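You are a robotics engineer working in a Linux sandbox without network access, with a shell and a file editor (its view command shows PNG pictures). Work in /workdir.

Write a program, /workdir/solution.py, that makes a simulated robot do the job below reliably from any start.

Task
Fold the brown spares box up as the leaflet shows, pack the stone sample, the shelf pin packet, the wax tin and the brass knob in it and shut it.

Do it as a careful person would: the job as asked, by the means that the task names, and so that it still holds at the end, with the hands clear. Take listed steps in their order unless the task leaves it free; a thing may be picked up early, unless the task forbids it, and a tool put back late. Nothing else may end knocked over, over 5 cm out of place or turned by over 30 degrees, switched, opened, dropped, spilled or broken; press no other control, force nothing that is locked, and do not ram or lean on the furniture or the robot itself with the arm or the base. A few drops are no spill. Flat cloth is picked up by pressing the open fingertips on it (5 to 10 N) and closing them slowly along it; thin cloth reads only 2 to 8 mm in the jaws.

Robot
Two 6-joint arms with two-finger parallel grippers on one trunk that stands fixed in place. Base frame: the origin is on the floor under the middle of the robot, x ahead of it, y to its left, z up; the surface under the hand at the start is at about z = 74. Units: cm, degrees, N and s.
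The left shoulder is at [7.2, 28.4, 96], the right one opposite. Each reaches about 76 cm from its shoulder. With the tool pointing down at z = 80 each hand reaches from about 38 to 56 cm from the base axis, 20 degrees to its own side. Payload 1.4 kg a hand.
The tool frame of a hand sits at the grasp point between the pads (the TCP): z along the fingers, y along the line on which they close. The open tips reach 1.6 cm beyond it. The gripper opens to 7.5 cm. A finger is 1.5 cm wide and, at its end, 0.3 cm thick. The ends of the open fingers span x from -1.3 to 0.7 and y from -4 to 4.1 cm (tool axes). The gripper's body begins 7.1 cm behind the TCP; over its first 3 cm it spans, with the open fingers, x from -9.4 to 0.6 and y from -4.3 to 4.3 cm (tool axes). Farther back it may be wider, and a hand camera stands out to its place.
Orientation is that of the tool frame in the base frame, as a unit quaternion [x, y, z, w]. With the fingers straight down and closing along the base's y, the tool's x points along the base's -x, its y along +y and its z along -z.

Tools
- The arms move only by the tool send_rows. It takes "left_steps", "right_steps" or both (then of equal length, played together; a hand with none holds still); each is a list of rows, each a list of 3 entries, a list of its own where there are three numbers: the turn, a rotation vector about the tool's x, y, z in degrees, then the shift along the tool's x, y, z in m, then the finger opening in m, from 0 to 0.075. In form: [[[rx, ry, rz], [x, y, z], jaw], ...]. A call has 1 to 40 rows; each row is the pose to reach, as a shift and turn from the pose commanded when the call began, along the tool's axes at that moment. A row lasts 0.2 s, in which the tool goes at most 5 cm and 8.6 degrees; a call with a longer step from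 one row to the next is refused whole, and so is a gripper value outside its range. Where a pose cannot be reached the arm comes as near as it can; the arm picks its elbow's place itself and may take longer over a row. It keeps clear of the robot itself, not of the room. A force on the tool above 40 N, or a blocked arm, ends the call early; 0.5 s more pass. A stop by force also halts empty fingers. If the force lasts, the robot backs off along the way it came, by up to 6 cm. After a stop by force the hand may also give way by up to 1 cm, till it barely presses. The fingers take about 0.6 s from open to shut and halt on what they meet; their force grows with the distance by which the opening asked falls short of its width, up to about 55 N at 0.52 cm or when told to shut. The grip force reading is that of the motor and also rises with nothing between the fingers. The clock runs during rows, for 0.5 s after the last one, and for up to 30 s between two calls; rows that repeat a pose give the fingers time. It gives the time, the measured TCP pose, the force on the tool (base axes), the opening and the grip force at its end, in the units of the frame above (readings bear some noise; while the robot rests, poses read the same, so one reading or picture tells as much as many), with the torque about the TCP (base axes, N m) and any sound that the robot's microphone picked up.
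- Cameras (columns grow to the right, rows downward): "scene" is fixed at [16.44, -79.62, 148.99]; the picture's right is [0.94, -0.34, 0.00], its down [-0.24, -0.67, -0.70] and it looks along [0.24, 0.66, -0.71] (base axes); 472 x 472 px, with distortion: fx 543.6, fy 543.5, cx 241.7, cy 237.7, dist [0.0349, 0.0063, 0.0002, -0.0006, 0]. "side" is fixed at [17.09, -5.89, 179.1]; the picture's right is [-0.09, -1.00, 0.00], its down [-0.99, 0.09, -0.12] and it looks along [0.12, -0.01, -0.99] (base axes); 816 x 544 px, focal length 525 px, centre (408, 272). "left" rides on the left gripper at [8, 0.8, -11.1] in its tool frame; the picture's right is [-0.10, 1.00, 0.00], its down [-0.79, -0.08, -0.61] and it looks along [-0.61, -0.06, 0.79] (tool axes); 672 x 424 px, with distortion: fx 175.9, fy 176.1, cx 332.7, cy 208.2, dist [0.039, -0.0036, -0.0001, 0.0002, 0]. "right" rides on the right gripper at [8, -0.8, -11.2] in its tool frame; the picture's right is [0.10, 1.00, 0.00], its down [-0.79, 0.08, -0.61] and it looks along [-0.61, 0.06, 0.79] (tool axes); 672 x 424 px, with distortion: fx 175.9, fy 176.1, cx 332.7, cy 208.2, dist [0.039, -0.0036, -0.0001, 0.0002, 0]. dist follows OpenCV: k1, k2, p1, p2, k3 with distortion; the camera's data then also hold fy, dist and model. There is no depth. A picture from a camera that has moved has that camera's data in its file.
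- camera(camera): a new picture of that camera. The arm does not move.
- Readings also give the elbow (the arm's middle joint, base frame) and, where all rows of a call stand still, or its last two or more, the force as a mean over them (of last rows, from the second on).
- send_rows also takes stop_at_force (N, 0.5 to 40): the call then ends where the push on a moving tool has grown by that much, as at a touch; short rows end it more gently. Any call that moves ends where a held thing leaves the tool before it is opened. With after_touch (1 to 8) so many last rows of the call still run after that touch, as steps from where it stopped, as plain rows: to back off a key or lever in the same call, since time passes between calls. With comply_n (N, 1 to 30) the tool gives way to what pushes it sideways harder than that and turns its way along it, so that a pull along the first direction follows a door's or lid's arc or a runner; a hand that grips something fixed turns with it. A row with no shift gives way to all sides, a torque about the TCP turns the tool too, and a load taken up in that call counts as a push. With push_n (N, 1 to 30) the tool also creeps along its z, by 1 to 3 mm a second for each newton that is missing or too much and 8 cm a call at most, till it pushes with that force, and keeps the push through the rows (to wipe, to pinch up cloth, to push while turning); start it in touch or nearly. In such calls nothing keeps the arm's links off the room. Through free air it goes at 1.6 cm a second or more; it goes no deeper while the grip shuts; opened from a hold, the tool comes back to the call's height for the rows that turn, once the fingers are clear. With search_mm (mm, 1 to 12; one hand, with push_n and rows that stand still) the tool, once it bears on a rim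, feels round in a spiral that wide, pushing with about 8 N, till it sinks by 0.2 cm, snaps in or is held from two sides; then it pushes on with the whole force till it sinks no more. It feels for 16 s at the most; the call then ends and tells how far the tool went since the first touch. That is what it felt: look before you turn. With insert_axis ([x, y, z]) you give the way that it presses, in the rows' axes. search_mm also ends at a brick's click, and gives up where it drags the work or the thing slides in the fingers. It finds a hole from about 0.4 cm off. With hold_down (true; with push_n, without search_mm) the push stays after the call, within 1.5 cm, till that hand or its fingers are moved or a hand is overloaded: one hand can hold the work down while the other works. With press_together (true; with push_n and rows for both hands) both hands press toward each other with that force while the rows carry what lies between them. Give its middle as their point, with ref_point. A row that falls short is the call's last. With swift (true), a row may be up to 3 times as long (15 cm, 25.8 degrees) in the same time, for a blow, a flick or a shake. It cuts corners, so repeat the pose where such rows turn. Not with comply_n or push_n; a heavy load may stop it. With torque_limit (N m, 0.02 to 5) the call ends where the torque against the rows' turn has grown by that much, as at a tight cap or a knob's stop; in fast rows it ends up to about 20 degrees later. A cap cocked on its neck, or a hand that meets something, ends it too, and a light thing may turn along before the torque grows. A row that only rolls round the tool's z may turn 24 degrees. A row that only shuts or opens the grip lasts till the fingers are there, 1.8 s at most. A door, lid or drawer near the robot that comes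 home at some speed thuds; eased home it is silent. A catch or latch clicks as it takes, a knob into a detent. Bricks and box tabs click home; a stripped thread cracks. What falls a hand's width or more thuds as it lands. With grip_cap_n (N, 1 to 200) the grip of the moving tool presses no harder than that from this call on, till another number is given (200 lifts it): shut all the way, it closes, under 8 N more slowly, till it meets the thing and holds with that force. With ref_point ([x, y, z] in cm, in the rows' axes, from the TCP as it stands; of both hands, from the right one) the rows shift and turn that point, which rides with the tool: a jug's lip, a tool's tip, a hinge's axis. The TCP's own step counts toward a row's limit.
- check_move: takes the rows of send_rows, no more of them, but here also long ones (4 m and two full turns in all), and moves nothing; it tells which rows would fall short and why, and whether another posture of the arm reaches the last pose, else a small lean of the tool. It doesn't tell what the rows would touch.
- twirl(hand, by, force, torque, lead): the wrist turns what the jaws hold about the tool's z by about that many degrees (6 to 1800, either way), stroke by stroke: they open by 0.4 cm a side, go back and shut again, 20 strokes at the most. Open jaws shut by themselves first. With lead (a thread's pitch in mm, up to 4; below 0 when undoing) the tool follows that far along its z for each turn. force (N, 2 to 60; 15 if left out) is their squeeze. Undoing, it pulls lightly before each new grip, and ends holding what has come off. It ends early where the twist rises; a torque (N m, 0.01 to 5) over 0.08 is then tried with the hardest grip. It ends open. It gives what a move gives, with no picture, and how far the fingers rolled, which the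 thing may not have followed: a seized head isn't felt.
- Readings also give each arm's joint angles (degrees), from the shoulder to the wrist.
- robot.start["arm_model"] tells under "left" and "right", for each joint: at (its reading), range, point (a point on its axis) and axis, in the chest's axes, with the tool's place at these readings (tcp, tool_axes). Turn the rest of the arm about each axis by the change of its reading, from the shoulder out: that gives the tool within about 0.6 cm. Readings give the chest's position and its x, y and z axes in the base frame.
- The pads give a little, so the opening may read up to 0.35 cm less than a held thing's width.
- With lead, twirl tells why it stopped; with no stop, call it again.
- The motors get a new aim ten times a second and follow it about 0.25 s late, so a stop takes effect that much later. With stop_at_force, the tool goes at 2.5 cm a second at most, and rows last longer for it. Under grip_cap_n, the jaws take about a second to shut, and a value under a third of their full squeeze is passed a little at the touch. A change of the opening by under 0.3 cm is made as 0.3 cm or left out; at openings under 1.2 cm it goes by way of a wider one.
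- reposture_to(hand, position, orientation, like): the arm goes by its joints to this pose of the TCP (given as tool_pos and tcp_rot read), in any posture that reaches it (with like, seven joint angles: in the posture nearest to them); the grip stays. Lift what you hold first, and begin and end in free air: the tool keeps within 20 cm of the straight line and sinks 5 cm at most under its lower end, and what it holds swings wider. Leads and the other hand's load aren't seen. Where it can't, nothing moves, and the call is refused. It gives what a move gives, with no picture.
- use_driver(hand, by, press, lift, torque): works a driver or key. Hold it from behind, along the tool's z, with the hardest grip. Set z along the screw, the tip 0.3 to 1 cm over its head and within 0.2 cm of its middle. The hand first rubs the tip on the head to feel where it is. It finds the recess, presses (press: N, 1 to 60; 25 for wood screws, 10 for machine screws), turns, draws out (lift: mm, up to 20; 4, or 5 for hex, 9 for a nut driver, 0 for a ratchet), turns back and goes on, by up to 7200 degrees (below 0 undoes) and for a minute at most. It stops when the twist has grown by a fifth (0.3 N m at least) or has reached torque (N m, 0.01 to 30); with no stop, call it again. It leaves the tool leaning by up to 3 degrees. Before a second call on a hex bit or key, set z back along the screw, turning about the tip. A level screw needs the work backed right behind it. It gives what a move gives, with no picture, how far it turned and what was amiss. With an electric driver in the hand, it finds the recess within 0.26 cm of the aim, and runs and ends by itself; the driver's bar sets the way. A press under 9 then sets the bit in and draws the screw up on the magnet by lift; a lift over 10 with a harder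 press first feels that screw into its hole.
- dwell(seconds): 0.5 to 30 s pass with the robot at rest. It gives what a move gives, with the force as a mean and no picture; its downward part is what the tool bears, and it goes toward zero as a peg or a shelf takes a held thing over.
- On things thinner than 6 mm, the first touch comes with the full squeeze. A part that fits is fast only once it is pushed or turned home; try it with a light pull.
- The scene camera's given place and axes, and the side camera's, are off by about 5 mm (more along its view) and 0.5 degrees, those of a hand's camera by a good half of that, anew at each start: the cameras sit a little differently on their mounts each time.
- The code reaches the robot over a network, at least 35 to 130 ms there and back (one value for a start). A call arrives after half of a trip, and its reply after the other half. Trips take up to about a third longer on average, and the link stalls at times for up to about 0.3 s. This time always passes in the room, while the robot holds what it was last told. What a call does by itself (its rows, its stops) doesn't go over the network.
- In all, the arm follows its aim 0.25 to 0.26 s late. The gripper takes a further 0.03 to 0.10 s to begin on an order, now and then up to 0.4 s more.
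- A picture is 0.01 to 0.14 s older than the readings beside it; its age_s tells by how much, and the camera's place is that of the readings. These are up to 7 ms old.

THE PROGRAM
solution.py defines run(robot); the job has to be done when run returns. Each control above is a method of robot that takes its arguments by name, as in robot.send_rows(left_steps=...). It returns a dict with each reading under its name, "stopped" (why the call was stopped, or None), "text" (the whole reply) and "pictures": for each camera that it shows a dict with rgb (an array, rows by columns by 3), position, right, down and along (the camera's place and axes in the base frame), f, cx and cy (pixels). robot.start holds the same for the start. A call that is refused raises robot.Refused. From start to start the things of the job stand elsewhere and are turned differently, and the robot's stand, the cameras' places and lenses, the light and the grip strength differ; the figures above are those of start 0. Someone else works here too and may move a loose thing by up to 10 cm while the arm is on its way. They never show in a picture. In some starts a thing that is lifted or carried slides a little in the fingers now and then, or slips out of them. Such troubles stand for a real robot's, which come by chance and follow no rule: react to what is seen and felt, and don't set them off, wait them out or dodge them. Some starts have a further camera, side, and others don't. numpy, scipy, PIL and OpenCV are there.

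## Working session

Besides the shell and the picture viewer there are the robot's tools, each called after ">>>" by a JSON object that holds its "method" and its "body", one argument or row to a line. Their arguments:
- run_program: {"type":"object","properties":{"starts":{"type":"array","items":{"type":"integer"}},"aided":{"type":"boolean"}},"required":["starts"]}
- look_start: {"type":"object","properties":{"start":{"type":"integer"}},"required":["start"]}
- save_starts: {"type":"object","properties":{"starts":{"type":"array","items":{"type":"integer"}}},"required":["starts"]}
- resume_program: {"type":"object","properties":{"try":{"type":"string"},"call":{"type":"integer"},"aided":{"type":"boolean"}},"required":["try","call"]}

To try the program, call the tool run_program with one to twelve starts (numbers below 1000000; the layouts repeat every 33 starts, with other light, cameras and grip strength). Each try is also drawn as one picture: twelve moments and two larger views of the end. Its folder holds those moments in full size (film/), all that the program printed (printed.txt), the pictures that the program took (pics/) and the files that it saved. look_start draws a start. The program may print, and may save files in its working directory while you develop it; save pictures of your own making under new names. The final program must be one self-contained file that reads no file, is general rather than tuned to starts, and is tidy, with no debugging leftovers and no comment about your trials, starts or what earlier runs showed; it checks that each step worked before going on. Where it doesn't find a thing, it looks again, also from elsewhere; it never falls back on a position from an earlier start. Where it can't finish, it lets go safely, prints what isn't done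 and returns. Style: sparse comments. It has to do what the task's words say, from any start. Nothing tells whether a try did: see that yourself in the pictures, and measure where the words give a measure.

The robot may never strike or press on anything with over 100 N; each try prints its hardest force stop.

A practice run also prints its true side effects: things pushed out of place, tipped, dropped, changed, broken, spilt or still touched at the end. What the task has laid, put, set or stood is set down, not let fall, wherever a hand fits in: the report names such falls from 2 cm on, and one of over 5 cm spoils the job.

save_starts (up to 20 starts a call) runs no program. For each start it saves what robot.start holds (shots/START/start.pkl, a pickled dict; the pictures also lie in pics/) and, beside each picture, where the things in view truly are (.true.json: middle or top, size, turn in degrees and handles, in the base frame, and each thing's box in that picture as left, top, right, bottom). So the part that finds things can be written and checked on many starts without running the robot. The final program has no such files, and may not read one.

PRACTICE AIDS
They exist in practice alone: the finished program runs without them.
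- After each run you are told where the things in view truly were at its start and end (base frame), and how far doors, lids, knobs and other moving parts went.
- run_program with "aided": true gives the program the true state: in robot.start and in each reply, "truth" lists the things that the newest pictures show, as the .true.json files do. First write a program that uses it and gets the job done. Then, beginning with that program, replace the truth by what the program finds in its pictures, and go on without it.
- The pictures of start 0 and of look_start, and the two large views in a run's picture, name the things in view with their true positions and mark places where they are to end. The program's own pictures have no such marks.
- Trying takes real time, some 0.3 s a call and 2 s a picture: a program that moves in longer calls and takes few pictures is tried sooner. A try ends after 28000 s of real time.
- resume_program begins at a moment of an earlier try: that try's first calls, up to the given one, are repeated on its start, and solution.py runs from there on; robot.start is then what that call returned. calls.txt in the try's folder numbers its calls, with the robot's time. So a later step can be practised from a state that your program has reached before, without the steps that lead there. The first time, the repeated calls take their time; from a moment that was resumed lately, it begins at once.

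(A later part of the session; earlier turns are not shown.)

```bash
cd /workdir && cat dev/steps.py dev/exp.py dev/harness.py
```

```text
from arm import *
NAME={'left':'left','right':'right'}
def calibrate(b):
    b.upd()
    for h in HANDS: b.sync(h,T(DOWN,[30,SG[h]*24,96]))
    for h in HANDS:
        g=SG[h]
        for R,p in ((ori(h,10,0,0),(-6,12,16)),(ori(h,45,-10,0),(-4,12,8)),(ori(h,20,10,45),(0,4,12)),(ori(h,0,0,90),(-4,0,10)),(ori(h,0,10,0),(3,2,10)),(ori(h,30,0,-20),(-5,8,10))):
            b.mv(h,(R,np.array(p)*[1,g,1],7.5),hold=1); b.calib(h)
        b.mv(h,(ori(h),(-5,g*22,14),0))
def hold(b,h,R,p,z=-0.6):
    b.mv(h,(R,(*p,9),0)); b.mv(h,(R,(*p,1)),(R,(*p,z)),v=2)
def release(b,h,up=10):
    P=inv(b.B)@b.at[h][0]; b.mv(h,(P[:3,:3],[*P[:2,3],up]))
def side(b,h,top=152):
    g=SG[h]; R=ori(h,55); o=other(h); n=h+' side'
    hold(b,o,ori(o,15),(0,-g*3),-0.8); b.upd()
    f=lambda y,z,R=R:finger(h,R,(0,g*y,z),4,1)
    arc=lambda r,a0,a1:[f(10.1+r*cs(a),r*sn(a)) for a in np.linspace(a0,a1,int(abs(a1-a0)/8)+2)]
    b.mv(h,f(16.3,6),f(16.1,1)); b.mv(h,f(16,-0.25),f(14.2,-0.25),v=1); b.rep(h,'edge')
    b.mv(h,*arc(4.5,8,65),v=1); b.rep(h,'lift'); b.upd()
    b.mv(h,f(16.5,4.5),f(17,0.6),f(14,0.6),*arc(4,15,top),hold=1); b.wait(6); b.rep(h,'over')
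    b.mv(h,*arc(4,130,60),f(16,9)); b.rep(h,'rest')
    release(b,o)
LR={'left':'L','right':'R'}
def grasp(z,wide,p):
    z=np.array(z,float); z/=np.linalg.norm(z); x=-np.array(wide,float); x-=z*(x@z); x/=np.linalg.norm(x)
    return T(np.c_[x,np.cross(z,x),z],p)
def on(panel,G,jaw=None,back=0,**ang):
    P=frames(ang)[panel]@G@T(None,[0,0,-back]); return (P[:3,:3],P[:3,3],jaw)
def grab_side(b,h,x=-1,s=87):
    g=SG[h]; n='s'+LR[h]; G=grasp((0,-g,0),(1,0,0),(x,g*12.8,.08)); a={n:s}
    b.mv(h,on(n,G,4,7,**a)); b.mv(h,on(n,G,4,**a),on(n,G,0,**a),hold=3,v=2,grip_cap_n=20); b.rep(h,'grab')
def let_go(b,h,jaw=3,up=7):
    P=inv(b.B)@b.at[h][0]; Q=P@T(None,[0,0,-up]); b.mv(h,(P[:3,:3],P[:3,3],jaw),(P[:3,:3],P[:3,3],jaw),(Q[:3,:3],Q[:3,3],jaw))
def ear(b,h,e,a0,top,wait):
    g=SG[h]; n=('fe' if e<0 else 'be')+LR[h]; G=grasp((0,-g,0),(e,0,0),(e*9.4,g*13.3,.08))
    f=lambda a,j=None,back=0:on(n,G,j,back,**{n:a,'s'+LR[h]:87})
    if e<0:
        R,p,_=f(90,4,8); b.mv(h,(R,p,4))
    R=f(a0)[0]; b.mv(h,(R,f(-8,0,6)[1],6)); b.mv(h,(R,f(-8)[1],6),(R,f(a0)[1],3),f(a0,0),hold=3,v=2,grip_cap_n=20); b.rep(h,'grip')
    b.mv(h,*[f(a) for a in np.linspace(a0,top,int((top-a0)/6.5)+2)[1:]],w=7); b.rep(h,'top'); b.wait(wait)
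    b.mv(h,*[f(a) for a in np.linspace(top,.58*top,11)[1:]],w=7); let_go(b,h,2.5); b.rep(h,'rest')
def about(R,p): p=np.array(p,float); return T(R,p-R@p)
def side_pose(h,x,s,D=np.eye(4),pitch=0,jaw=0,back=0):
    g=SG[h]; n='s'+LR[h]; P=D@frames({n:s})[n]@grasp((sn(pitch),-g*cs(pitch),0),(1,0,0),(x,g*12.6,.08))@T(None,[0,0,-back]); return (P[:3,:3],P[:3,3],jaw)
def tool_pitch(b,h): z=(inv(b.B)@b.now(h))[:3,2]; return round(np.degrees(np.arctan2(z[0],-z[2])),1)
def front(b,o,top=55):
    f=lambda a=0,**k:side_pose(o,0,85,T(None,[a/8,0,min(a/25,1)])@about(Ry(-a),(-6.95,0,0)),-12,**k)
    b.mv(o,f(jaw=4,back=7)); b.mv(o,f(jaw=4),f(),hold=3,v=2,grip_cap_n=200); b.upd()
    b.mv(o,*[f(a) for a in np.linspace(5,top,11)]); b.wait(4); b.rep(o,'tip')
    b.mv(o,*[f(a) for a in np.linspace(top,3,11)]); b.mv(o,f(3,jaw=3),hold=2); b.upd()
    b.mv(o,side_pose(o,0,85,jaw=3),side_pose(o,0,85),hold=3,grip_cap_n=40); b.mv(o,side_pose(o,0,85,back=-.6)); b.upd(); b.rep(o,'held')
    b.state('front')
def xz(h,x,z,jaw,which,pitch=0,y=3,roll=18):
    """which: +1 far finger's tip at (x,z), -1 near finger's"""
    return (Ry(-pitch)@ori(h,roll,0,90),np.array([x,SG[h]*y,z])-which*jaw/2*np.array([cs(pitch),0,sn(pitch)]),jaw)
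def precrease(b,h):
    g=SG[h]; b.hide=('LBE','RBE')
    near=lambda x,z,j=7.4:xz(h,x,z,j,-1)
    b.mv(h,(near(0,0)[0],(-10,g*12,13),7.4),near(-18.3,9),near(-18.3,2.3)); b.rep(h,'behind')
    up=lambda a:near(-6.95-10.6*cs(a),10.7*sn(a)-np.interp(a,[20,62],[1.4,3.0]))
    b.mv(h,*[up(a) for a in range(22,95,8)],v=1.5); b.rep(h,'up')
    f=lambda fw,lean,j=0,r=2.3,D=5.25:xz(h,-6.95-D*cs(fw)+r*sn(lean),.1+D*sn(fw)+r*cs(lean),j,0,-lean)
    b.mv(h,near(-6.6,7.65,0),js=1.0,hold=2,grip_cap_n=200); b.rep(h,'pinch')
    for fw,lean in ((100,15),(100,30),(80,32),(55,36),(30,40),(4,42)):
        b.mv(h,f(fw,lean,D=4.8),v=1); b.rep(h,f'{fw} {lean}')
    b.wait(3); b.rep(h,'fold'); b.pic(h,'p1')
    b.mv(h,f(15,25),f(25,10),f(25,10,3),hold=1); b.mv(h,f(25,10,3,7.5)); b.upd(); b.rep(h,'free'); b.pic(h,'p2')
def roll(b,h):
    g=SG[h]; o=other(h); b.hide=('LBE','RBE')
    far=lambda x,z,xo,p=0:xz(h,x,z,float(np.clip((x-xo)/cs(p),0,7.4)),1,p)
    b.mv(h,far(-13.8,10,0),hold=2); b.mv(h,far(-13.8,6.3,0)); b.rep(h,'behind')
    b.mv(h,*[far(-6.95-8*cs(a),8*sn(a),-9) for a in range(52,114,10)],v=1,js=.8); b.upd(); b.rep(h,'raised')
    b.mv(o,side_pose(o,0,89,back=-.6)); b.upd()
    for a,xo,c in ((65,-9,-7.2),(80,-9,-7.3),(95,-8.8,-7.3),(110,-7.8,-7.1),(125,-7.3,-6.9),(140,-7.1,-6.7),(160,-7,-6.6)):
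        b.trim(h,.5,1.2); b.mv(h,far(c+4*sn(a),5.4+4*cs(a),xo),v=1,js=.5); b.upd(); b.rep(h,f'b{a}')
        if a in (95,125): b.pic(h,f'f{a}')
    b.mv(h,xz(h,-6.7,1.6,0,1),hold=3,grip_cap_n=30); b.rep(h,'pinch'); print([l for l in b.last['text'].split('\n') if not l.startswith(('left','right','chest'))])
    b.off[h]*=0; let_go(b,h,3,9); b.rep(h,'free')
def hold_side(b,o,s=88):
    b.mv(o,side_pose(o,0,s,jaw=4,back=7)); b.mv(o,side_pose(o,0,s,jaw=4),side_pose(o,0,s),hold=3,v=2,grip_cap_n=40); b.mv(o,side_pose(o,0,s,back=-.6)); b.upd(); b.rep(o,'held')
def say(b): print([l for l in b.last['text'].split('\n') if not l.startswith(('left','right','chest','t:'))])
def roll2(b,h):
    g=SG[h]; b.hide=('LBE','RBE')
    near=lambda x,z,j=7.4,p=0:xz(h,x,z,j,-1,p)
    b.mv(h,near(-13.6,10.5),hold=2); b.mv(h,near(-13.6,1.3)); b.rep(h,'behind')
    b.mv(h,*[near(-7.05-5.3*cs(a),max(1.3,5.3*sn(a)-1.2)) for a in range(30,88,8)],v=1); b.upd(); b.rep(h,'raised')
    for x,z,j,p in ((-7.3,4.4,7.4,35),(-7.3,4.4,7.4,35),(-7.4,4.2,4.6,35),(-7.3,4,4.4,18),(-7.2,3.6,4.2,4),(-7.1,2.8,3.5,0),(-7.05,2.2,2.7,0),(-7.05,1.8,1.6,0),(-7.05,1.6,.8,0)):
        b.trim(h,.8,1.6); b.mv(h,near(x,z,j,p),v=1,js=.5,grip_cap_n=30); b.upd(); b.rep(h,f'j{j} p{p}'); say(b)
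        if j in (4.6,3.5): b.pic(h,f'f{int(j)}')
    b.mv(h,xz(h,-6.7,1.6,0,1),hold=3); b.rep(h,'pinch'); say(b); b.state('pinched')
    b.off[h]*=0; P=xz(h,-6.7,1.6,3,0); b.mv(h,P,hold=2); b.rep(h,'open'); b.mv(h,xz(h,-6.7,9,3,0)); b.rep(h,'free'); b.pic(h,'f5')
def back(b,o,cx=33,cy=-4,yaw=37,top=92):
    f=lambda a=0,D=np.eye(4),**k:side_pose(o,2,88,D@T(None,[0,0,min(a/25,.7)])@about(Ry(a),(6.95,0,0)),52,**k)
    b.mv(o,f(jaw=4,back=7)); b.mv(o,f(jaw=4),f(),hold=3,v=2,grip_cap_n=200); b.upd(); b.rep(o,'grip')
    D=inv(b.B)@T(Rz(yaw),[cx,cy,74]); b.mv(o,*[f(35*k,interp(np.eye(4),D,k)) for k in np.linspace(.1,1,10)],v=1.5); b.B=b.B@D; b.rep(o,'slid')
    b.mv(o,*[f(a) for a in np.linspace(40,top,9)]); b.wait(4); b.rep(o,'tip')
    b.mv(o,*[f(a) for a in np.linspace(top,35,8)]); b.B=T(None,[4,0,0])@b.B; b.mv(o,*[f(a) for a in np.linspace(30,2,6)],hold=1); b.rep(o,'down')
    b.mv(o,f(2,jaw=3),hold=2); release(b,o,9); b.upd(); b.rep(o,'free')
def lid_grip(h,bw,jaw=0,away=0,t=-33,lid=5):
    g=SG[h]; P=frames({'back':bw-lid,'lid':lid})['lid']@grasp((sn(t),-g*cs(t),0),(1,0,0),(18.7,g*8.5,.08))@T(None,[0,0,-away]); return (P[:3,:3],P[:3,3],jaw)
def lid_up(b,h,bw):
    P=lid_grip(h,bw,5,8); b.mv(h,(ori(h,40,10),(10,19,12),5),P); b.mv(h,lid_grip(h,bw,5),v=2); b.rep(h,'at'); b.mv(h,lid_grip(h,bw),hold=3,grip_cap_n=200); b.rep(h,'pinch'); b.pic(h,'g1')
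    b.mv(h,*[lid_grip(h,a) for a in np.linspace(bw,70,6)[1:]],hold=1); b.rep(h,'up'); b.B=T(None,[34,0,74]); b.mv(h,lid_grip(h,90),v=1.5,w=4,hold=1); b.trim(h); b.mv(h,lid_grip(h,90),hold=1); b.rep(h,'upright'); b.pic('scene','g2')
def flap(b,h,y=5,roll=35):
    X,Z=6.87,18.5
    near=lambda x,z,j,p=0:xz(h,X+x,Z+z,j,-1,p,y,roll)
    arc=lambda a,r=3.1:near(-r*sn(a),r*cs(a)+.3,float(np.clip(r*sn(min(a,90))+1.5,1.5,4.5)))
    P=near(2.2,3,1.5); b.mv(h,(P[0],P[1]+[0,SG[h]*9,0],1.5)); b.mv(h,P); b.rep(h,'behind')
    for A in ((0,15,30,45),(60,75,90),(105,120),(135,150)):
        b.mv(h,*[arc(a) for a in A],v=1,js=.6); b.rep(h,f'a{A[-1]}'); print('  holder',(b.now(other(h))-b.at[other(h)][0])[:3,3]); b.trim(h,.7,1.5)
    b.pic(h,'g3')
    b.mv(h,near(-1,-2.9,2.5),near(-.3,-3,0),v=1,js=.6,hold=3); b.rep(h,'pinch'); b.off[h]*=0; b.mv(h,near(0,-3,0)); b.pic('scene','g4')
def wing(b,h,top=180):
    g=SG[h]; X=6.87
    f=lambda a,r=3.1,z=14:(Ry(-np.interp(a,[60,150],[0,20]))@ori(h,45,0,90),(X-r*sn(a),g*(9.75+r*cs(a)),z),0)
    b.mv(h,(f(0)[0],(X+2.5,g*19,19),0)); b.mv(h,f(-35,4)); b.rep(h,'behind')
    for A in ((-10,10,25,45),(60,75,90),(105,120,135),(150,165,top)):
        b.mv(h,*[f(a) for a in A],v=1); b.rep(h,f'a{A[-1]}'); print('  holder',(b.now(other(h))-b.at[other(h)][0])[:3,3])
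    b.wait(4); b.pic('scene','w'+h); b.mv(h,f(160),f(130),f(100),f(70),f(60,5),(f(0)[0],(X-3,g*19,21),0),v=1.5); b.rep(h,'rest')
def top_grip(b,h,y=5.5,roll=35):
    P=xz(h,6.75,15.6,3,0,0,y,roll); b.mv(h,(P[0],P[1]+[0,SG[h]*11,8],3),(P[0],P[1]+P[0]@[0,0,-7],3)); b.mv(h,P,(P[0],P[1],0),hold=3,grip_cap_n=200); b.rep(h,'top grip')
def top_pose(h,bw,lid,jaw=0,away=0):
    P=frames({'back':bw,'lid':lid})['lid']@inv(frames({'back':90})['lid'])@T(*xz(h,6.75,15.6,0,0,0,5.5,35)[:2])@T(None,[0,0,-away]); return (P[:3,:3],P[:3,3],jaw)
def hinge(b,h,top=66):
    b.B=T(None,[39,0,74]); b.mv(h,top_pose(h,85,5),v=1.5); b.rep(h,'out')
    for l in (25,45,top): b.mv(h,*[top_pose(h,90,a) for a in np.linspace(l-15,l,4)]); b.rep(h,f'l{l}')
    b.wait(3); b.pic('scene','h1')
    b.mv(h,*[top_pose(h,90-44*k,top-(top-37)*k) for k in np.linspace(.1,.6,7)]); b.rep(h,'back'); b.B=T(None,[36.5,0,74])
    b.mv(h,*[top_pose(h,90-44*k,top-(top-37)*k) for k in np.linspace(.7,1,4)],v=1.5,hold=1); b.rep(h,'back')
    b.mv(h,top_pose(h,46,37,7),js=.7,hold=1); b.rep(h,'open'); p=top_pose(h,46,37)[1]; R=ori(h,45,0,90); b.mv(h,(R,p+[0,1.5*SG[h],4.2],7),(R,p+[0,10*SG[h],4.5],7)); b.upd(); b.rep(h,'free'); b.pic('scene','h2')
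def stop(b,o):
    f=lambda x,z:xz(o,x,z,0,0,20,6,40)
    b.mv(o,(f(0,0)[0],(-9,SG[o]*17,12),0),f(-8.6,7),f(-8.4,2.2),f(-7.5,2.2)); b.rep(o,'stop')
def shut(b,h):
    g=SG[h]
    def f(bw,lid,s,gap=.5,y=7):
        p=(frames({'back':bw,'lid':lid})['lid']@[12.2+s,g*y,-gap,1])[:3]; return (ori(h,np.interp(bw+lid,[100,170],[50,30]),0,90),p,0)
    b.mv(h,(f(0,0,0)[0],(13,g*20,17),0),f(38,30,7,2.5,16)); b.mv(h,f(38,30,7,2.5)); b.rep(h,'behind')
    for A in (((45,32),(55,35),(65,38)),((75,40),(85,42),(90,46)),((90,52),(90,58),(90,64)),((90,68),(90,72),(90,76)),((90,80),(90,84)),((90,88),(90,92))):
        b.mv(h,*[f(bw,l,np.interp(l,[40,90],[7,10])) for bw,l in A],v=1); b.rep(h,str(A[-1])); say(b)
        if A[-1][1] in (64,76): b.pic(other(h),f's{A[-1][1]}')
    b.mv(h,f(90,90,10,2),f(90,90,11.5,2,2)); b.rep(h,'off'); b.pic(other(h),'s3')
    b.mv(h,f(90,90,11.5,-.3,2),v=1,hold=2); b.rep(h,'press'); say(b); b.mv(h,f(90,90,11.5,8,2)); b.wait(5); b.rep(h,'end'); b.pic('scene','s4')
def wall_grip(b,o,y=6):
    f=lambda z,j:xz(o,-6.65,z,j,0,0,y,35)
    b.mv(o,(f(0,0)[0],(-6.65,SG[o]*17,13),5),f(9,5)); b.mv(o,f(2.8,5),f(2.8,0),hold=3,v=2,grip_cap_n=30); b.rep(o,'wall')
def flap_pose(h,bw,lid,fl,jaw=0,away=0,y=3.5,roll=22):
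    P=frames({'back':bw,'lid':lid,'flap':fl})['flap']@inv(frames({'back':90})['flap'])@T(*xz(h,6.87,19.6,0,0,0,y,roll)[:2])@T(None,[0,0,-away]); return (P[:3,:3],P[:3,3],jaw)
def hinge2(b,h,top=66,fold=120):
    o=other(h); b.B=T(None,[39,0,74]); b.mv(h,top_pose(h,85,5),v=1.5); b.rep(h,'out')
    b.mv(h,*[top_pose(h,90,a) for a in np.linspace(10,top,10)]); b.wait(3); b.rep(h,'hinge')
    b.mv(h,*[top_pose(h,90-30*k,top-(top-40)*k) for k in np.linspace(.1,.6,6)]); b.B=T(None,[36,0,74])
    b.mv(h,*[top_pose(h,90-30*k,top-(top-40)*k) for k in np.linspace(.7,1,4)],v=1.5,hold=1); b.rep(h,'back'); wall_grip(b,o)
    b.mv(h,top_pose(h,60,40,1.2),flap_pose(h,60,40,0,1.2),flap_pose(h,60,40,0),hold=3,v=2); b.rep(h,'flap'); 
    f=lambda k,**kw:flap_pose(h,60-25*k,40-22*k,fold*k,**kw)
    for K in ((.1,.2,.3,.4,.5),(.6,.7,.8,.9,1)): b.mv(h,*[f(k) for k in K]); b.rep(h,f'k{K[-1]}')
    b.wait(3); b.pic('scene','h1'); b.mv(h,*[flap_pose(h,35+9*k,18+14*k,fold*(1-.42*k)) for k in (.25,.5,.75,1)]); b.rep(h,'back')
    b.mv(h,flap_pose(h,44,32,.58*fold,2.5),flap_pose(h,44,32,.58*fold,2.5,6)); let_go(b,o,3,8); b.upd(); b.rep(h,'free'); b.pic('scene','h2')
ITEMS={'stone sample':('left',0,90,(2.3,4.4),25,5),'wax tin':('right',0,90,(2.3,-4.8),15,5),'shelf pin packet':('left',0,0,(-2.9,3.8),8,5.4),'brass knob':('right',0,0,(-2.9,-3.8),15,3.4)}
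def pack(b):
    for n,(h,_,yaw,xy,cap,w) in ITEMS.items():
        t=b.truth[n]; p=(inv(b.B)@[*t['centre'],1])[:3]; by=np.degrees(np.arctan2(b.B[1,0],b.B[0,0])); o=other(h)
        a=(t['yaw']-by+90+SG[h]*40+90)%180-90-SG[h]*40 if 'tin' not in n and 'knob' not in n else 0
        R=Rz(a)@DOWN; b.mv(h,(R,(p[0],p[1],12),7.5),(R,(p[0],p[1],4),7.5),hold=1); b.trim(h); b.mv(h,(R,(p[0],p[1],3),7.5),hold=1); b.mv(h,(R,(p[0],p[1],.5),7.5),v=.6,hold=1); b.mv(h,(R,(p[0],p[1],.5),0),hold=4,grip_cap_n=cap); b.rep(h,n)
        b.off[h]*=0; Q=ori(h,0,0,yaw); b.mv(h,(R,(p[0],p[1],9),0),(R,(-3,SG[h]*20,9),0),(Q,(-2,SG[h]*14,9),0),(Q,(xy[0]-1.5,xy[1],9),0),(Q,(*xy,4),0),hold=1); b.trim(h); b.mv(h,(Q,(*xy,.55),0),v=1.5,hold=1); b.rep(h,'down')
        b.mv(h,(Q,(*xy,.55),w+.9),hold=2); b.mv(h,(Q,(xy[0],xy[1],8),w+.9),(Q,(-3,SG[h]*10,10),w+.9),(Q,(-4,SG[h]*20,14),w+.9)); b.off[h]*=0; print(n,(inv(b.B)@[*b.truth[n]['centre'],1])[:3])
def shut2(b,h):
    g=SG[h]; o=other(h)
    def f(bw,lid,s=10.5,gap=.45,y=2.5):
        p=(frames({'back':bw,'lid':lid})['lid']@[12.2+s,g*y,-gap,1])[:3]; return (ori(h,45,np.interp(bw+lid,[80,120],[8,-8]),90),p,0)
    t=lambda x,z:xz(o,x,z,0,0,32,1,50)
    b.mv(h,(f(0,0)[0],(14,g*20,17),0),f(40,30,10.5,2.5,16)); b.mv(h,f(40,30,10.5,2.5)); b.rep(h,'behind')
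    for A in (((45,32),(55,35),(65,38)),((75,40),(85,42),(90,46)),((90,52),(90,58),(90,64))):
        b.mv(h,*[f(bw,l) for bw,l in A],v=1); b.rep(h,str(A[-1]))
    b.upd(); b.trim(h); b.mv(h,f(90,64),hold=1); b.rep(h,'hold')
    b.mv(o,(t(0,0)[0],(-10,-g*12,14),0),t(-9.5,10.5)); b.pic(o,'s1')
    for x,z in ((-7,9.2),(-5.8,8.6),(-5.2,8.5)): b.mv(o,t(x,z),v=1); b.rep(o,f'tuck {x}'); b.trim(o,.7,1.2)
    b.pic(o,'s2')
    for l,x,z in ((70,-5.5,7.4),(76,-5.8,6.4)):
        b.rows({h:b.plan(h,[(T(None,b.off[h])@b.B@T(*f(90,l)[:2]),0)],.4,6,0),o:b.plan(o,[(T(None,b.off[o])@b.B@T(*t(x,z)[:2]),0)],.4,6,0)}); b.rep(o,f'l{l}')
    b.mv(h,f(90,79),hold=1); b.rep(h,'79'); b.off[o]*=0; b.mv(o,t(-7.4,7.6),(xz(o,0,0,0,0,15,1,50)[0],(-7,-g*14,12),0)); b.pic(o,'s3')
    for l in (85,90,93): b.mv(h,f(90,l),v=1,hold=1); b.rep(h,f'{l}')
    b.off[h]*=0; b.mv(h,f(90,90,10.5,12)); b.wait(1); b.rep(h,'off'); b.wait(20); b.rep(h,'end'); b.pic(o,'s4')
from steps import *
import sys
def run(robot):
    b=Aid(robot); b.restore(37,'pressed'); b.hide=('LBE','RBE','LS','RS','FW','WT','IW','LFE','RFE')
    if 'dry' in sys.argv[0]: b.upd=lambda:0
    for h in HANDS: b.off[h]=np.zeros(3)
    b.upd(); h='left'; o='right'
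    def rep(t,h=h): b.rep(h,t+' '+str([b.truth[n]['now'] for n in ('front wall','wall top','inner wall')]))
    f=lambda z,j,p=0,y=6.5:xz(h,-6.65,z,j,0,p,y,30)
    b.mv(h,f(9,3),f(2.5,3),hold=1); b.mv(h,f(2.5,0),hold=6,grip_cap_n=6); rep('light')
    b.mv(h,f(.8,0),v=.3,hold=2); rep('drag down')
    Q=ori(o,40,0,0)
    b.mv(o,(Q,(-6.6,-12,12),0),(Q,(-6.6,-8,7),0),hold=1); b.trim(o); b.mv(o,(Q,(-6.6,-8,4.3),0),v=.5,hold=2); rep('press',o)
    for p in (6,-6): b.mv(h,f(.8,0,p),hold=3); rep(f'pitch {p}')
    b.mv(h,f(.8,0),hold=4,grip_cap_n=25); rep('25')
    for j in (.8,1.2,3): b.mv(h,f(.8,j),hold=3); rep(f'jaw {j}')
    g=lambda x:xz(h,x,.8,5,1,-12,6.5,30)
    b.mv(h,g(-5)); 
    for x in (-6.3,-7,-7.7): b.mv(h,g(x),v=.4,hold=1); rep(f'foot {x}')
    b.mv(h,g(-5),f(9,5)); b.mv(o,(Q,(-6.6,-8,9),0)); rep('free')
# dev harness: logs against the truth, saves shots and states, resumes
import sys,pickle,glob,time,traceback,inspect,numpy as np,os
sys.path.insert(0,'/workdir/dev')
import job
from tools import *
from scipy.spatial import cKDTree
LOG=None; PROXY=[]
def log(*a):
    print(*a,file=LOG,flush=True)
class Proxy:
    def __init__(s,r): s.r=r; s.n=0; s.truth={}; s.shown={}; s.t=0; s.start=r.start; s.Refused=r.Refused; s.take(r.start,False); s.pic=None
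    def take(s,r,say=True):
        for t in r.get('truth') or []: s.truth[t['name'].replace('brown spares box ','')]=t
        s.t=r.get('t',s.t)
        if say:
            for l in r.get('text','').split('\n'):
                if l and not l.startswith(('left','right','chest','t:','taken','stopped: N','picture')): log('   >>',l[:170])
        if r.get('pictures'): s.pic=r['pictures']
        return r
    def __getattr__(s,k):
        f=getattr(s.r,k)
        def g(*a,**kw): s.n+=1; return s.take(f(*a,**kw))
        return g
def where():
    for f in inspect.stack(0)[2:]:
        if f.filename.endswith(('job.py','exp.py')) and f.function not in ('move','carry','settle','reaches','move_both','go','views','shoot','<listcomp>','<dictcomp>','<lambda>','locate','tour'): return f'{f.function}:{f.lineno}'
    return '?'
def true_str(c,every=False):
    T=c.robot.truth
    if 'brown spares box' not in T: return ''
    t=T['brown spares box']; A=true_angles(T); old=c.robot.shown
    ch=[n for n in A if (abs(A[n])>2 if every else abs(A[n]-old.get(n,0))>=2)]
    c.robot.shown={**old,**{n:A[n] for n in ch}}
    return f"| {t['centre'][0]},{t['centre'][1]},{wrap(t['yaw']+90):.0f}"+(f" t{t['tilt']}" if t['tilt'] else '')+' '+fmt(A,ch)
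def v1(v): return ','.join(f'{x:.1f}' for x in v)
def pts(P,jaw):
    import arm as old
    return apply(P,old.grip_pts(round(jaw*2)/2)[0])
def patch():
    C=job.Cell; mb=C.move_both; sh=C.shoot; pl=C.plan; wt=C.wait
    def plan(c,ways,*a):
        rows=pl(c,ways,*a); gap=99; low=99
        if a[1]==10: return rows
        for r in rows[::2]+rows[-1:]:
            P={h:(r[h][0],r[h][2]) if h in r else (c.arms[h].aim,c.arms[h].jaw) for h in HANDS}
            W={h:pts(*P[h]) for h in HANDS}; gap=min(gap,cKDTree(W['left']).query(W['right'])[0].min()); low=min(low,*[W[h][:,2].min()-74 for h in r])
        if gap<2.5: log('   NEAR',where(),round(gap,1))
        if low<-1.3: log('   TABLE',where(),round(low,1))
        return rows
    def move_both(c,ways,*a,**k):
        try: mb(c,ways,*a,**k)
        finally:
            R=c.box[:3,:3].T
            log(f'{c.robot.n} {where()}',*[f"{h[0].upper()} {v1(c.tip(h))} e{v1(-R@c.arms[h].miss())} w{c.arms[h].width:.1f} F{(R@c.arms[h].force).round().astype(int)}" for h in ways],true_str(c))
    def wait(c,s): wt(c,s); log(f'{c.robot.n} wait {s}',true_str(c))
    def shoot(c,cam):
        s=sh(c,cam); R=c.robot; s.view.n=R.n
        pickle.dump(dict(p=R.pic[cam],cam=cam,shot=s._replace(view=None),camera=s.view.camera,white=s.view.white,arms=c.arms,box=c.box,angles=c.angles,truth=dict(R.truth),where=where()),open(f'p{R.n:03d}.pkl','wb'))
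        return s
    C.plan=plan; C.move_both=move_both; C.shoot=shoot; C.wait=wait
    lo=job.locate
    def locate(c,*a,**k):
        r=lo(c,*a,**k); compare(c,where(),list(a[0]) if a and a[0] else [],r); return r
    job.locate=locate
    ft=job.find_thing
    def find_thing(v,n,*a):
        r=ft(v,n,*a); t=PROXY[0].truth.get(n) if PROXY else None
        log('   THING',n.split()[-1],None if r is None else f'{v1(r[:2,3])},{yaw_of(r):.0f}',*([] if t is None or r is None else ['err',v1(r[:2,3]-t['centre'][:2]),0 if THINGS[n].round else round(wrap(yaw_of(r)-t['yaw']-90,180))]))
        return r
    job.find_thing=find_thing
def compare(c,tag,names=(),sup=None):
    T=c.robot.truth; s=f'{c.robot.n} SEEN {tag} {v1(c.box[:2,3])},{yaw_of(c.box):.1f}'
    A={}
    if 'brown spares box' in T:
        D=inv(true_box(T))@c.box; A=true_angles(T); s+=f' err {v1(D[:2,3])},{yaw_of(D):.1f}'
    if isinstance(sup,dict): g=sum(sup.values()); s+=f' sup {g[0]:.0f}/{g[1]:.0f}'
    log(s,*[f"{short(n)}:{c.angles[n]:.0f}[{A.get(n,np.nan):.0f}]"+(f"({sup[n][0]:.0f}/{sup[n][1]:.0f})" if isinstance(sup,dict) else '') for n in names])
def save(c,name):
    pickle.dump(dict({k:v for k,v in c.__dict__.items() if k not in('robot','shots')},_n=c.robot.n,_truth=c.robot.truth),open(name+'.st','wb'))
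    log(f'STATE {name} call {c.robot.n} t {c.robot.t:.0f}',true_str(c,True))
def load(R,run,name):
    if isinstance(run,int): run=f'{run:03d}'
    k=os.path.basename(os.getcwd()).split('_')[1]
    fs=glob.glob(f'/workdir/runs/{run}_{k}/{name}.st') or glob.glob(f'/workdir/runs/{run}*/{name}.st')
    d=pickle.load(open(fs[0],'rb')); c=job.Cell.__new__(job.Cell); R.n=d.pop('_n'); R.truth={**d.pop('_truth'),**R.truth}; c.__dict__.update(d); c.robot=R
    return c
def run(robot,first=None,last=None,resume=None,exp=None):
    global LOG
    LOG=open('log.txt','w'); patch(); R=Proxy(robot); PROXY.append(R); t0=time.time()
    c=load(R,*resume) if resume else job.Cell(R)
    names=[s[0] for s in job.STEPS]
    i0=names.index(first) if first else (names.index(resume[1])+1 if resume and resume[1] in names else 0); i1=names.index(last)+1 if last else len(names)
    try:
        for s in job.STEPS[i0:i1] if last or not exp else []:
            (job.carry_out(c,s) if hasattr(job,'carry_out') else s[1](c)); compare(c,s[0]); save(c,s[0])
        if exp: exp(c); save(c,'exp')
    except Exception as e:
        log(' <- '.join(f'{f.name}:{f.lineno}' for f in traceback.extract_tb(e.__traceback__)[:0:-1]),repr(e)); print('FAILED',repr(e)[:150]); save(c,'fail')
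        try: c.views()
        except Exception: pass
    log(f'END t {R.t:.0f} real {time.time()-t0:.0f} calls {R.n}')
```

```bash
cd /workdir && cat dev/fake.py dev/tools.py dev/t14.py L.sh dev/mk.sh solution.py; nproc; ls runs | tail -12; ./L.sh 044 . 200 | sed -n 1,5p; ls runs/044*
```

```text
# ideal robot for dry runs: checks reach, steps and the hands' gap
import harness,sys
from harness import *
from truths import start
class Fake:
    Refused=RuntimeError
    def __init__(s): s.start=start(23); s.n=0; s.t=0; s.truth={}
def dry_cell(box,angles={},quiet=True):
    c=job.Cell(Fake()); c.box=box; c.angles=dict(angles); c.limit=62
    def sync():
        for a in c.arms.values(): a.q=a.q_sent; a.reading=a.chain(a.q)[0]; a.width=a.jaw
    def send_rows(**k):
        for h in HANDS:
            rows=k.get(h+'_steps')
            if not rows: continue
            P=[np.eye(4)]+[pose(turn(r[0]),np.array(r[1])*100) for r in rows]
            m=np.max([apart(a,b) for a,b in zip(P,P[1:])],0)
            if m[0]>5 or m[1]>8.6: log('   STEP',where(),m)
            n=len(rows)
        c.robot.t+=.2*n+.6; c.robot.n+=1
        return dict(stopped=None,text='')
    c.robot.send_rows=send_rows; c.robot.reposture_to=lambda **k:dict(text='')
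    def dwell(seconds): c.robot.t+=seconds; return dict(text='')
    c.robot.dwell=dwell
    c.note=lambda r:(sync(),r)[1]; c.shoot=lambda cam:job.Shot(cam,None,None,None,None); c.calibrate=lambda s:None
    for h in HANDS: c.jump(h,pose(DOWN,(30,SIDE[h]*20,97)))
    sync(); return c
class Out:
    def __init__(s): s.l=[]; s.b=''
    def write(s,t):
        s.b+=t
        if t.endswith('\n'): s.l.append(s.b.strip()); s.b=''
    def flush(s): pass
harness.LOG=Out(); harness.patch()
def warnings():
    w=[l for l in harness.LOG.l if l.startswith(('NEAR','TABLE','STEP'))]; harness.LOG.l=[]; return w
import sys,pickle,glob,time,numpy as np,cv2
sys.path.insert(0,'/workdir/dev')
import job
from job import *
np.set_printoptions(precision=2,suppress=True,linewidth=170)
TN={'front wall':'front','wall top':'top','inner wall':'inner','back wall':'back','lid flap':'flap','left lid wing':'left wing','right lid wing':'right wing'}
def true_box(truth):
    t=truth['brown spares box']; return flat(*t['centre'][:2],t['yaw']+90)
def true_angles(truth): return {TN.get(n,n):t['now'] for n,t in truth.items() if 'now' in t}
def short(n): return ''.join(w[0] for w in n.split()).upper() if ' ' in n else n
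def fmt(A,names=None): return ' '.join(f'{short(n)}:{A.get(n,0):.0f}' for n in (names if names is not None else A))
def draw(view,pic,box,angles):
    K=np.array([[view.f[0],0,view.centre[0]],[0,view.f[1],view.centre[1]],[0,0,1]])
    im=cv2.undistort(np.ascontiguousarray(pic['rgb'][:,:,::-1]),K,np.array(pic.get('dist',np.zeros(5)),float))
    im[view.known<.5]=im[view.known<.5]//2+np.uint8([40,0,0])
    if box is not None:
        e=visible_edges(view,placed(box,angles))
        for p,r in zip(e.pixel,e.rim): cv2.circle(im,(int(p[0]*16),int(p[1]*16)),16,(0,255,0) if r else (255,255,0),-1,cv2.LINE_AA,4)
    return im
def sheet(ims,cols,out='/workdir/v/a.png',scale=1):
    h=max(i.shape[0] for i in ims);w=max(i.shape[1] for i in ims)
    ims=[cv2.copyMakeBorder(i,0,h-i.shape[0],0,w-i.shape[1],0) for i in ims]
    while len(ims)%cols: ims.append(np.zeros_like(ims[0]))
    S=np.vstack([np.hstack(ims[i:i+cols]) for i in range(0,len(ims),cols)])
    if scale!=1: S=cv2.resize(S,None,fx=scale,fy=scale,interpolation=cv2.INTER_CUBIC if scale>1 else cv2.INTER_AREA)
    cv2.imwrite(out,S)
def shots(run,pat=None):
    out=[]
    for f in sorted(glob.glob(f'/workdir/runs/{run}*/p[0-9]*.pkl')):
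        d=pickle.load(open(f,'rb')); d['file']=f; d['n']=int(f.split('/p')[-1][:-4])
        if pat is None or (d['n'] in pat if not isinstance(pat,str) else d['where'].startswith(pat)): out.append(d)
    return out
def view_of(d,arms=None,scene=None):
    hid=[BEAM]; A=d['arms']
    if arms:
        for h in HANDS: A[h].errors=arms[h].errors
    for h,a in A.items():
        g,l=a.silhouette(); hid+=g if h==d['cam'] else g+l
    s=d['shot']; cam=d['camera']
    if arms: cam=nudged(s.nominal,scene) if d['cam']=='scene' else A[d['cam']].true_camera(s.q,s.reading,s.nominal,A[d['cam']].errors)
    return View(d['p'],cam,hid,d['white'])
def state(run,name): return pickle.load(open(glob.glob(f'/workdir/runs/{run}*/{name}.st')[0],'rb'))
def show(run,ns,cols=3,scale=.7,model='true'):
    ims=[]
    for d in shots(run,ns):
        v=view_of(d); T=d['truth']
        im=draw(v,d['p'],*((None,0) if not model else (true_box(T),true_angles(T)) if model=='true' else (d['box'],d['angles'])))
        cv2.putText(im,f"{d['file'].split('/')[-2][9:]} {d['n']} {d['where']}",(3,16),0,.55,(0,255,255),1); ims.append(im[:424])
    sheet(ims,cols,scale=scale)
from fake import *
from truths import truth
job.locate=lambda c,*a:None
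FOOT=[63.5,75,70,70,70,75,70,75,70,70,70,80,75,75,70,75,75,80,70,70,75,75,75,75,65,70,75,80,75,75,70,75,75]
job.spot_near=lambda c,v,n,where,w: shift(-5)@where if w==12 else where
mv=job.Cell.move
def move(c,h,*w,**k):
    mv(c,h,*w,**k)
    if c.arms[h].width<.1 and getattr(c,'held',0): c.arms[h].width=c.held
job.Cell.move=move
pk=job.pick
def pick(c,n,*a):
    c.held=THINGS[n].pinch[2]-.4
    h,G=pk(c,n,*a); c.say.append(f"{n.split()[-1]}(t{np.degrees(np.arccos(-G[2,2])):.0f})"); return h,G
job.pick=pick
pi=job.pull_in
def pull_in(c,h,n): c.say.append('PULL'); pi(c,h,n)
job.pull_in=pull_in
for k in map(int,sys.argv[1:] or range(33)):
    T=truth(k); c=dry_cell(true_box(T)); c.limit=FOOT[k]-1.2; c.say=[]; c.held=None; job.ready(c)
    c.table=job.TABLE_GRID[...,0]>FOOT[k]-52; c.things={n:flat(*T[n]['centre'][:2],T[n]['yaw']+90) for n in THINGS}
    try: job.clear_table(c); t=c.robot.t; job.lay_out(c); job.close_look(c); print(k,round(t),round(c.robot.t),*c.say,*warnings())
    except Trouble as e: print(k,*c.say,'!!',e,traceback.extract_tb(e.__traceback__)[-5].lineno if isinstance(e,Unreachable) else ''); warnings()
#!/bin/sh
# L.sh run [pattern]: logs of a run
for d in /workdir/runs/$1*; do echo "== $(basename $d)"; grep -E "${2:-.}" $d/log.txt | cut -c1-${3:-200}; done
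#!/bin/sh
cat /workdir/src/[a-z]_*.py > /workdir/dev/job.py
import sys
sys.path.insert(0,'/workdir/dev')
import harness
def run(robot): harness.run(robot)
2
039_start23
040_start0
040_start13
040_start19
040_start24
040_start27
041_start13
042_start27
043_start5
044_start0
044_start1
044_start27
== 044_start0
4 survey:1085 L 32.8,17.1,98.0 e-0.2,0.1,-0.0 w7.5 F[-4  2 -1] R 32.8,-16.9,98.1 e-0.2,0.1,0.1 w7.5 F[-4 -2 -1] | 30.5,-16.8,-163 
7 survey:1085 L 42.0,15.9,97.9 e0.0,-0.1,-0.1 w7.5 F[ 4 -2  1] R 42.0,-16.1,98.0 e-0.0,-0.1,0.0 w7.5 F[ 2  1 -1] | 30.5,-16.8,-163 
10 survey:1085 L 37.8,32.1,98.1 e-0.2,0.1,0.1 w7.5 F[-4  1 -2] R 37.8,-31.9,98.1 e-0.2,0.1,0.1 w7.5 F[-4  0 -1] | 30.5,-16.8,-163 
13 survey:1085 L 32.7,20.1,93.9 e-0.3,0.1,-0.1 w7.5 F[2 0 1] R 32.8,-20.1,94.0 e-0.2,-0.1,-0.0 w7.5 F[2 1 1] | 30.5,-16.8,-163 
runs/044_start0:
calls.txt
clear.st
fail.st
film
film.png
log.txt
p003.pkl
p005.pkl
p006.pkl
p008.pkl
p009.pkl
p011.pkl
p012.pkl
p014.pkl
p015.pkl
p016.pkl
p019.pkl
p021.pkl
p029.pkl
p032.pkl
p034.pkl
p042.pkl
p050.pkl
p051.pkl
p052.pkl
p059.pkl
p060.pkl
p061.pkl
p081.pkl
p082.pkl
p083.pkl
pics
printed.txt
solution.py
survey.st

runs/044_start1:
calls.txt
fail.st
film
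film.png
log.txt
p003.pkl
p005.pkl
p006.pkl
p008.pkl
p009.pkl
p011.pkl
p012.pkl
p014.pkl
p015.pkl
p016.pkl
p019.pkl
p021.pkl
p034.pkl
p036.pkl
p043.pkl
p046.pkl
p049.pkl
p051.pkl
p058.pkl
p060.pkl
p067.pkl
p077.pkl
p080.pkl
p083.pkl
p086.pkl
p088.pkl
p091.pkl
p093.pkl
p100.pkl
p110.pkl
p113.pkl
p115.pkl
p122.pkl
p124.pkl
p131.pkl
p133.pkl
p140.pkl
p142.pkl
p149.pkl
p151.pkl
p157.pkl
p158.pkl
p159.pkl
pics
printed.txt
solution.py
survey.st

runs/044_start27:
calls.txt
clear.st
close.st
film
film.png
lay.st
log.txt
p003.pkl
p005.pkl
p006.pkl
p008.pkl
p009.pkl
p011.pkl
p012.pkl
p014.pkl
p015.pkl
p016.pkl
p019.pkl
p021.pkl
p029.pkl
p032.pkl
p034.pkl
p042.pkl
p045.pkl
p048.pkl
p051.pkl
p054.pkl
p056.pkl
p064.pkl
p067.pkl
p069.pkl
p077.pkl
p085.pkl
p086.pkl
p087.pkl
p089.pkl
p090.pkl
p092.pkl
p093.pkl
p095.pkl
p096.pkl
p098.pkl
p099.pkl
p101.pkl
p102.pkl
p104.pkl
p105.pkl
p107.pkl
pics
printed.txt
solution.py
survey.st
```

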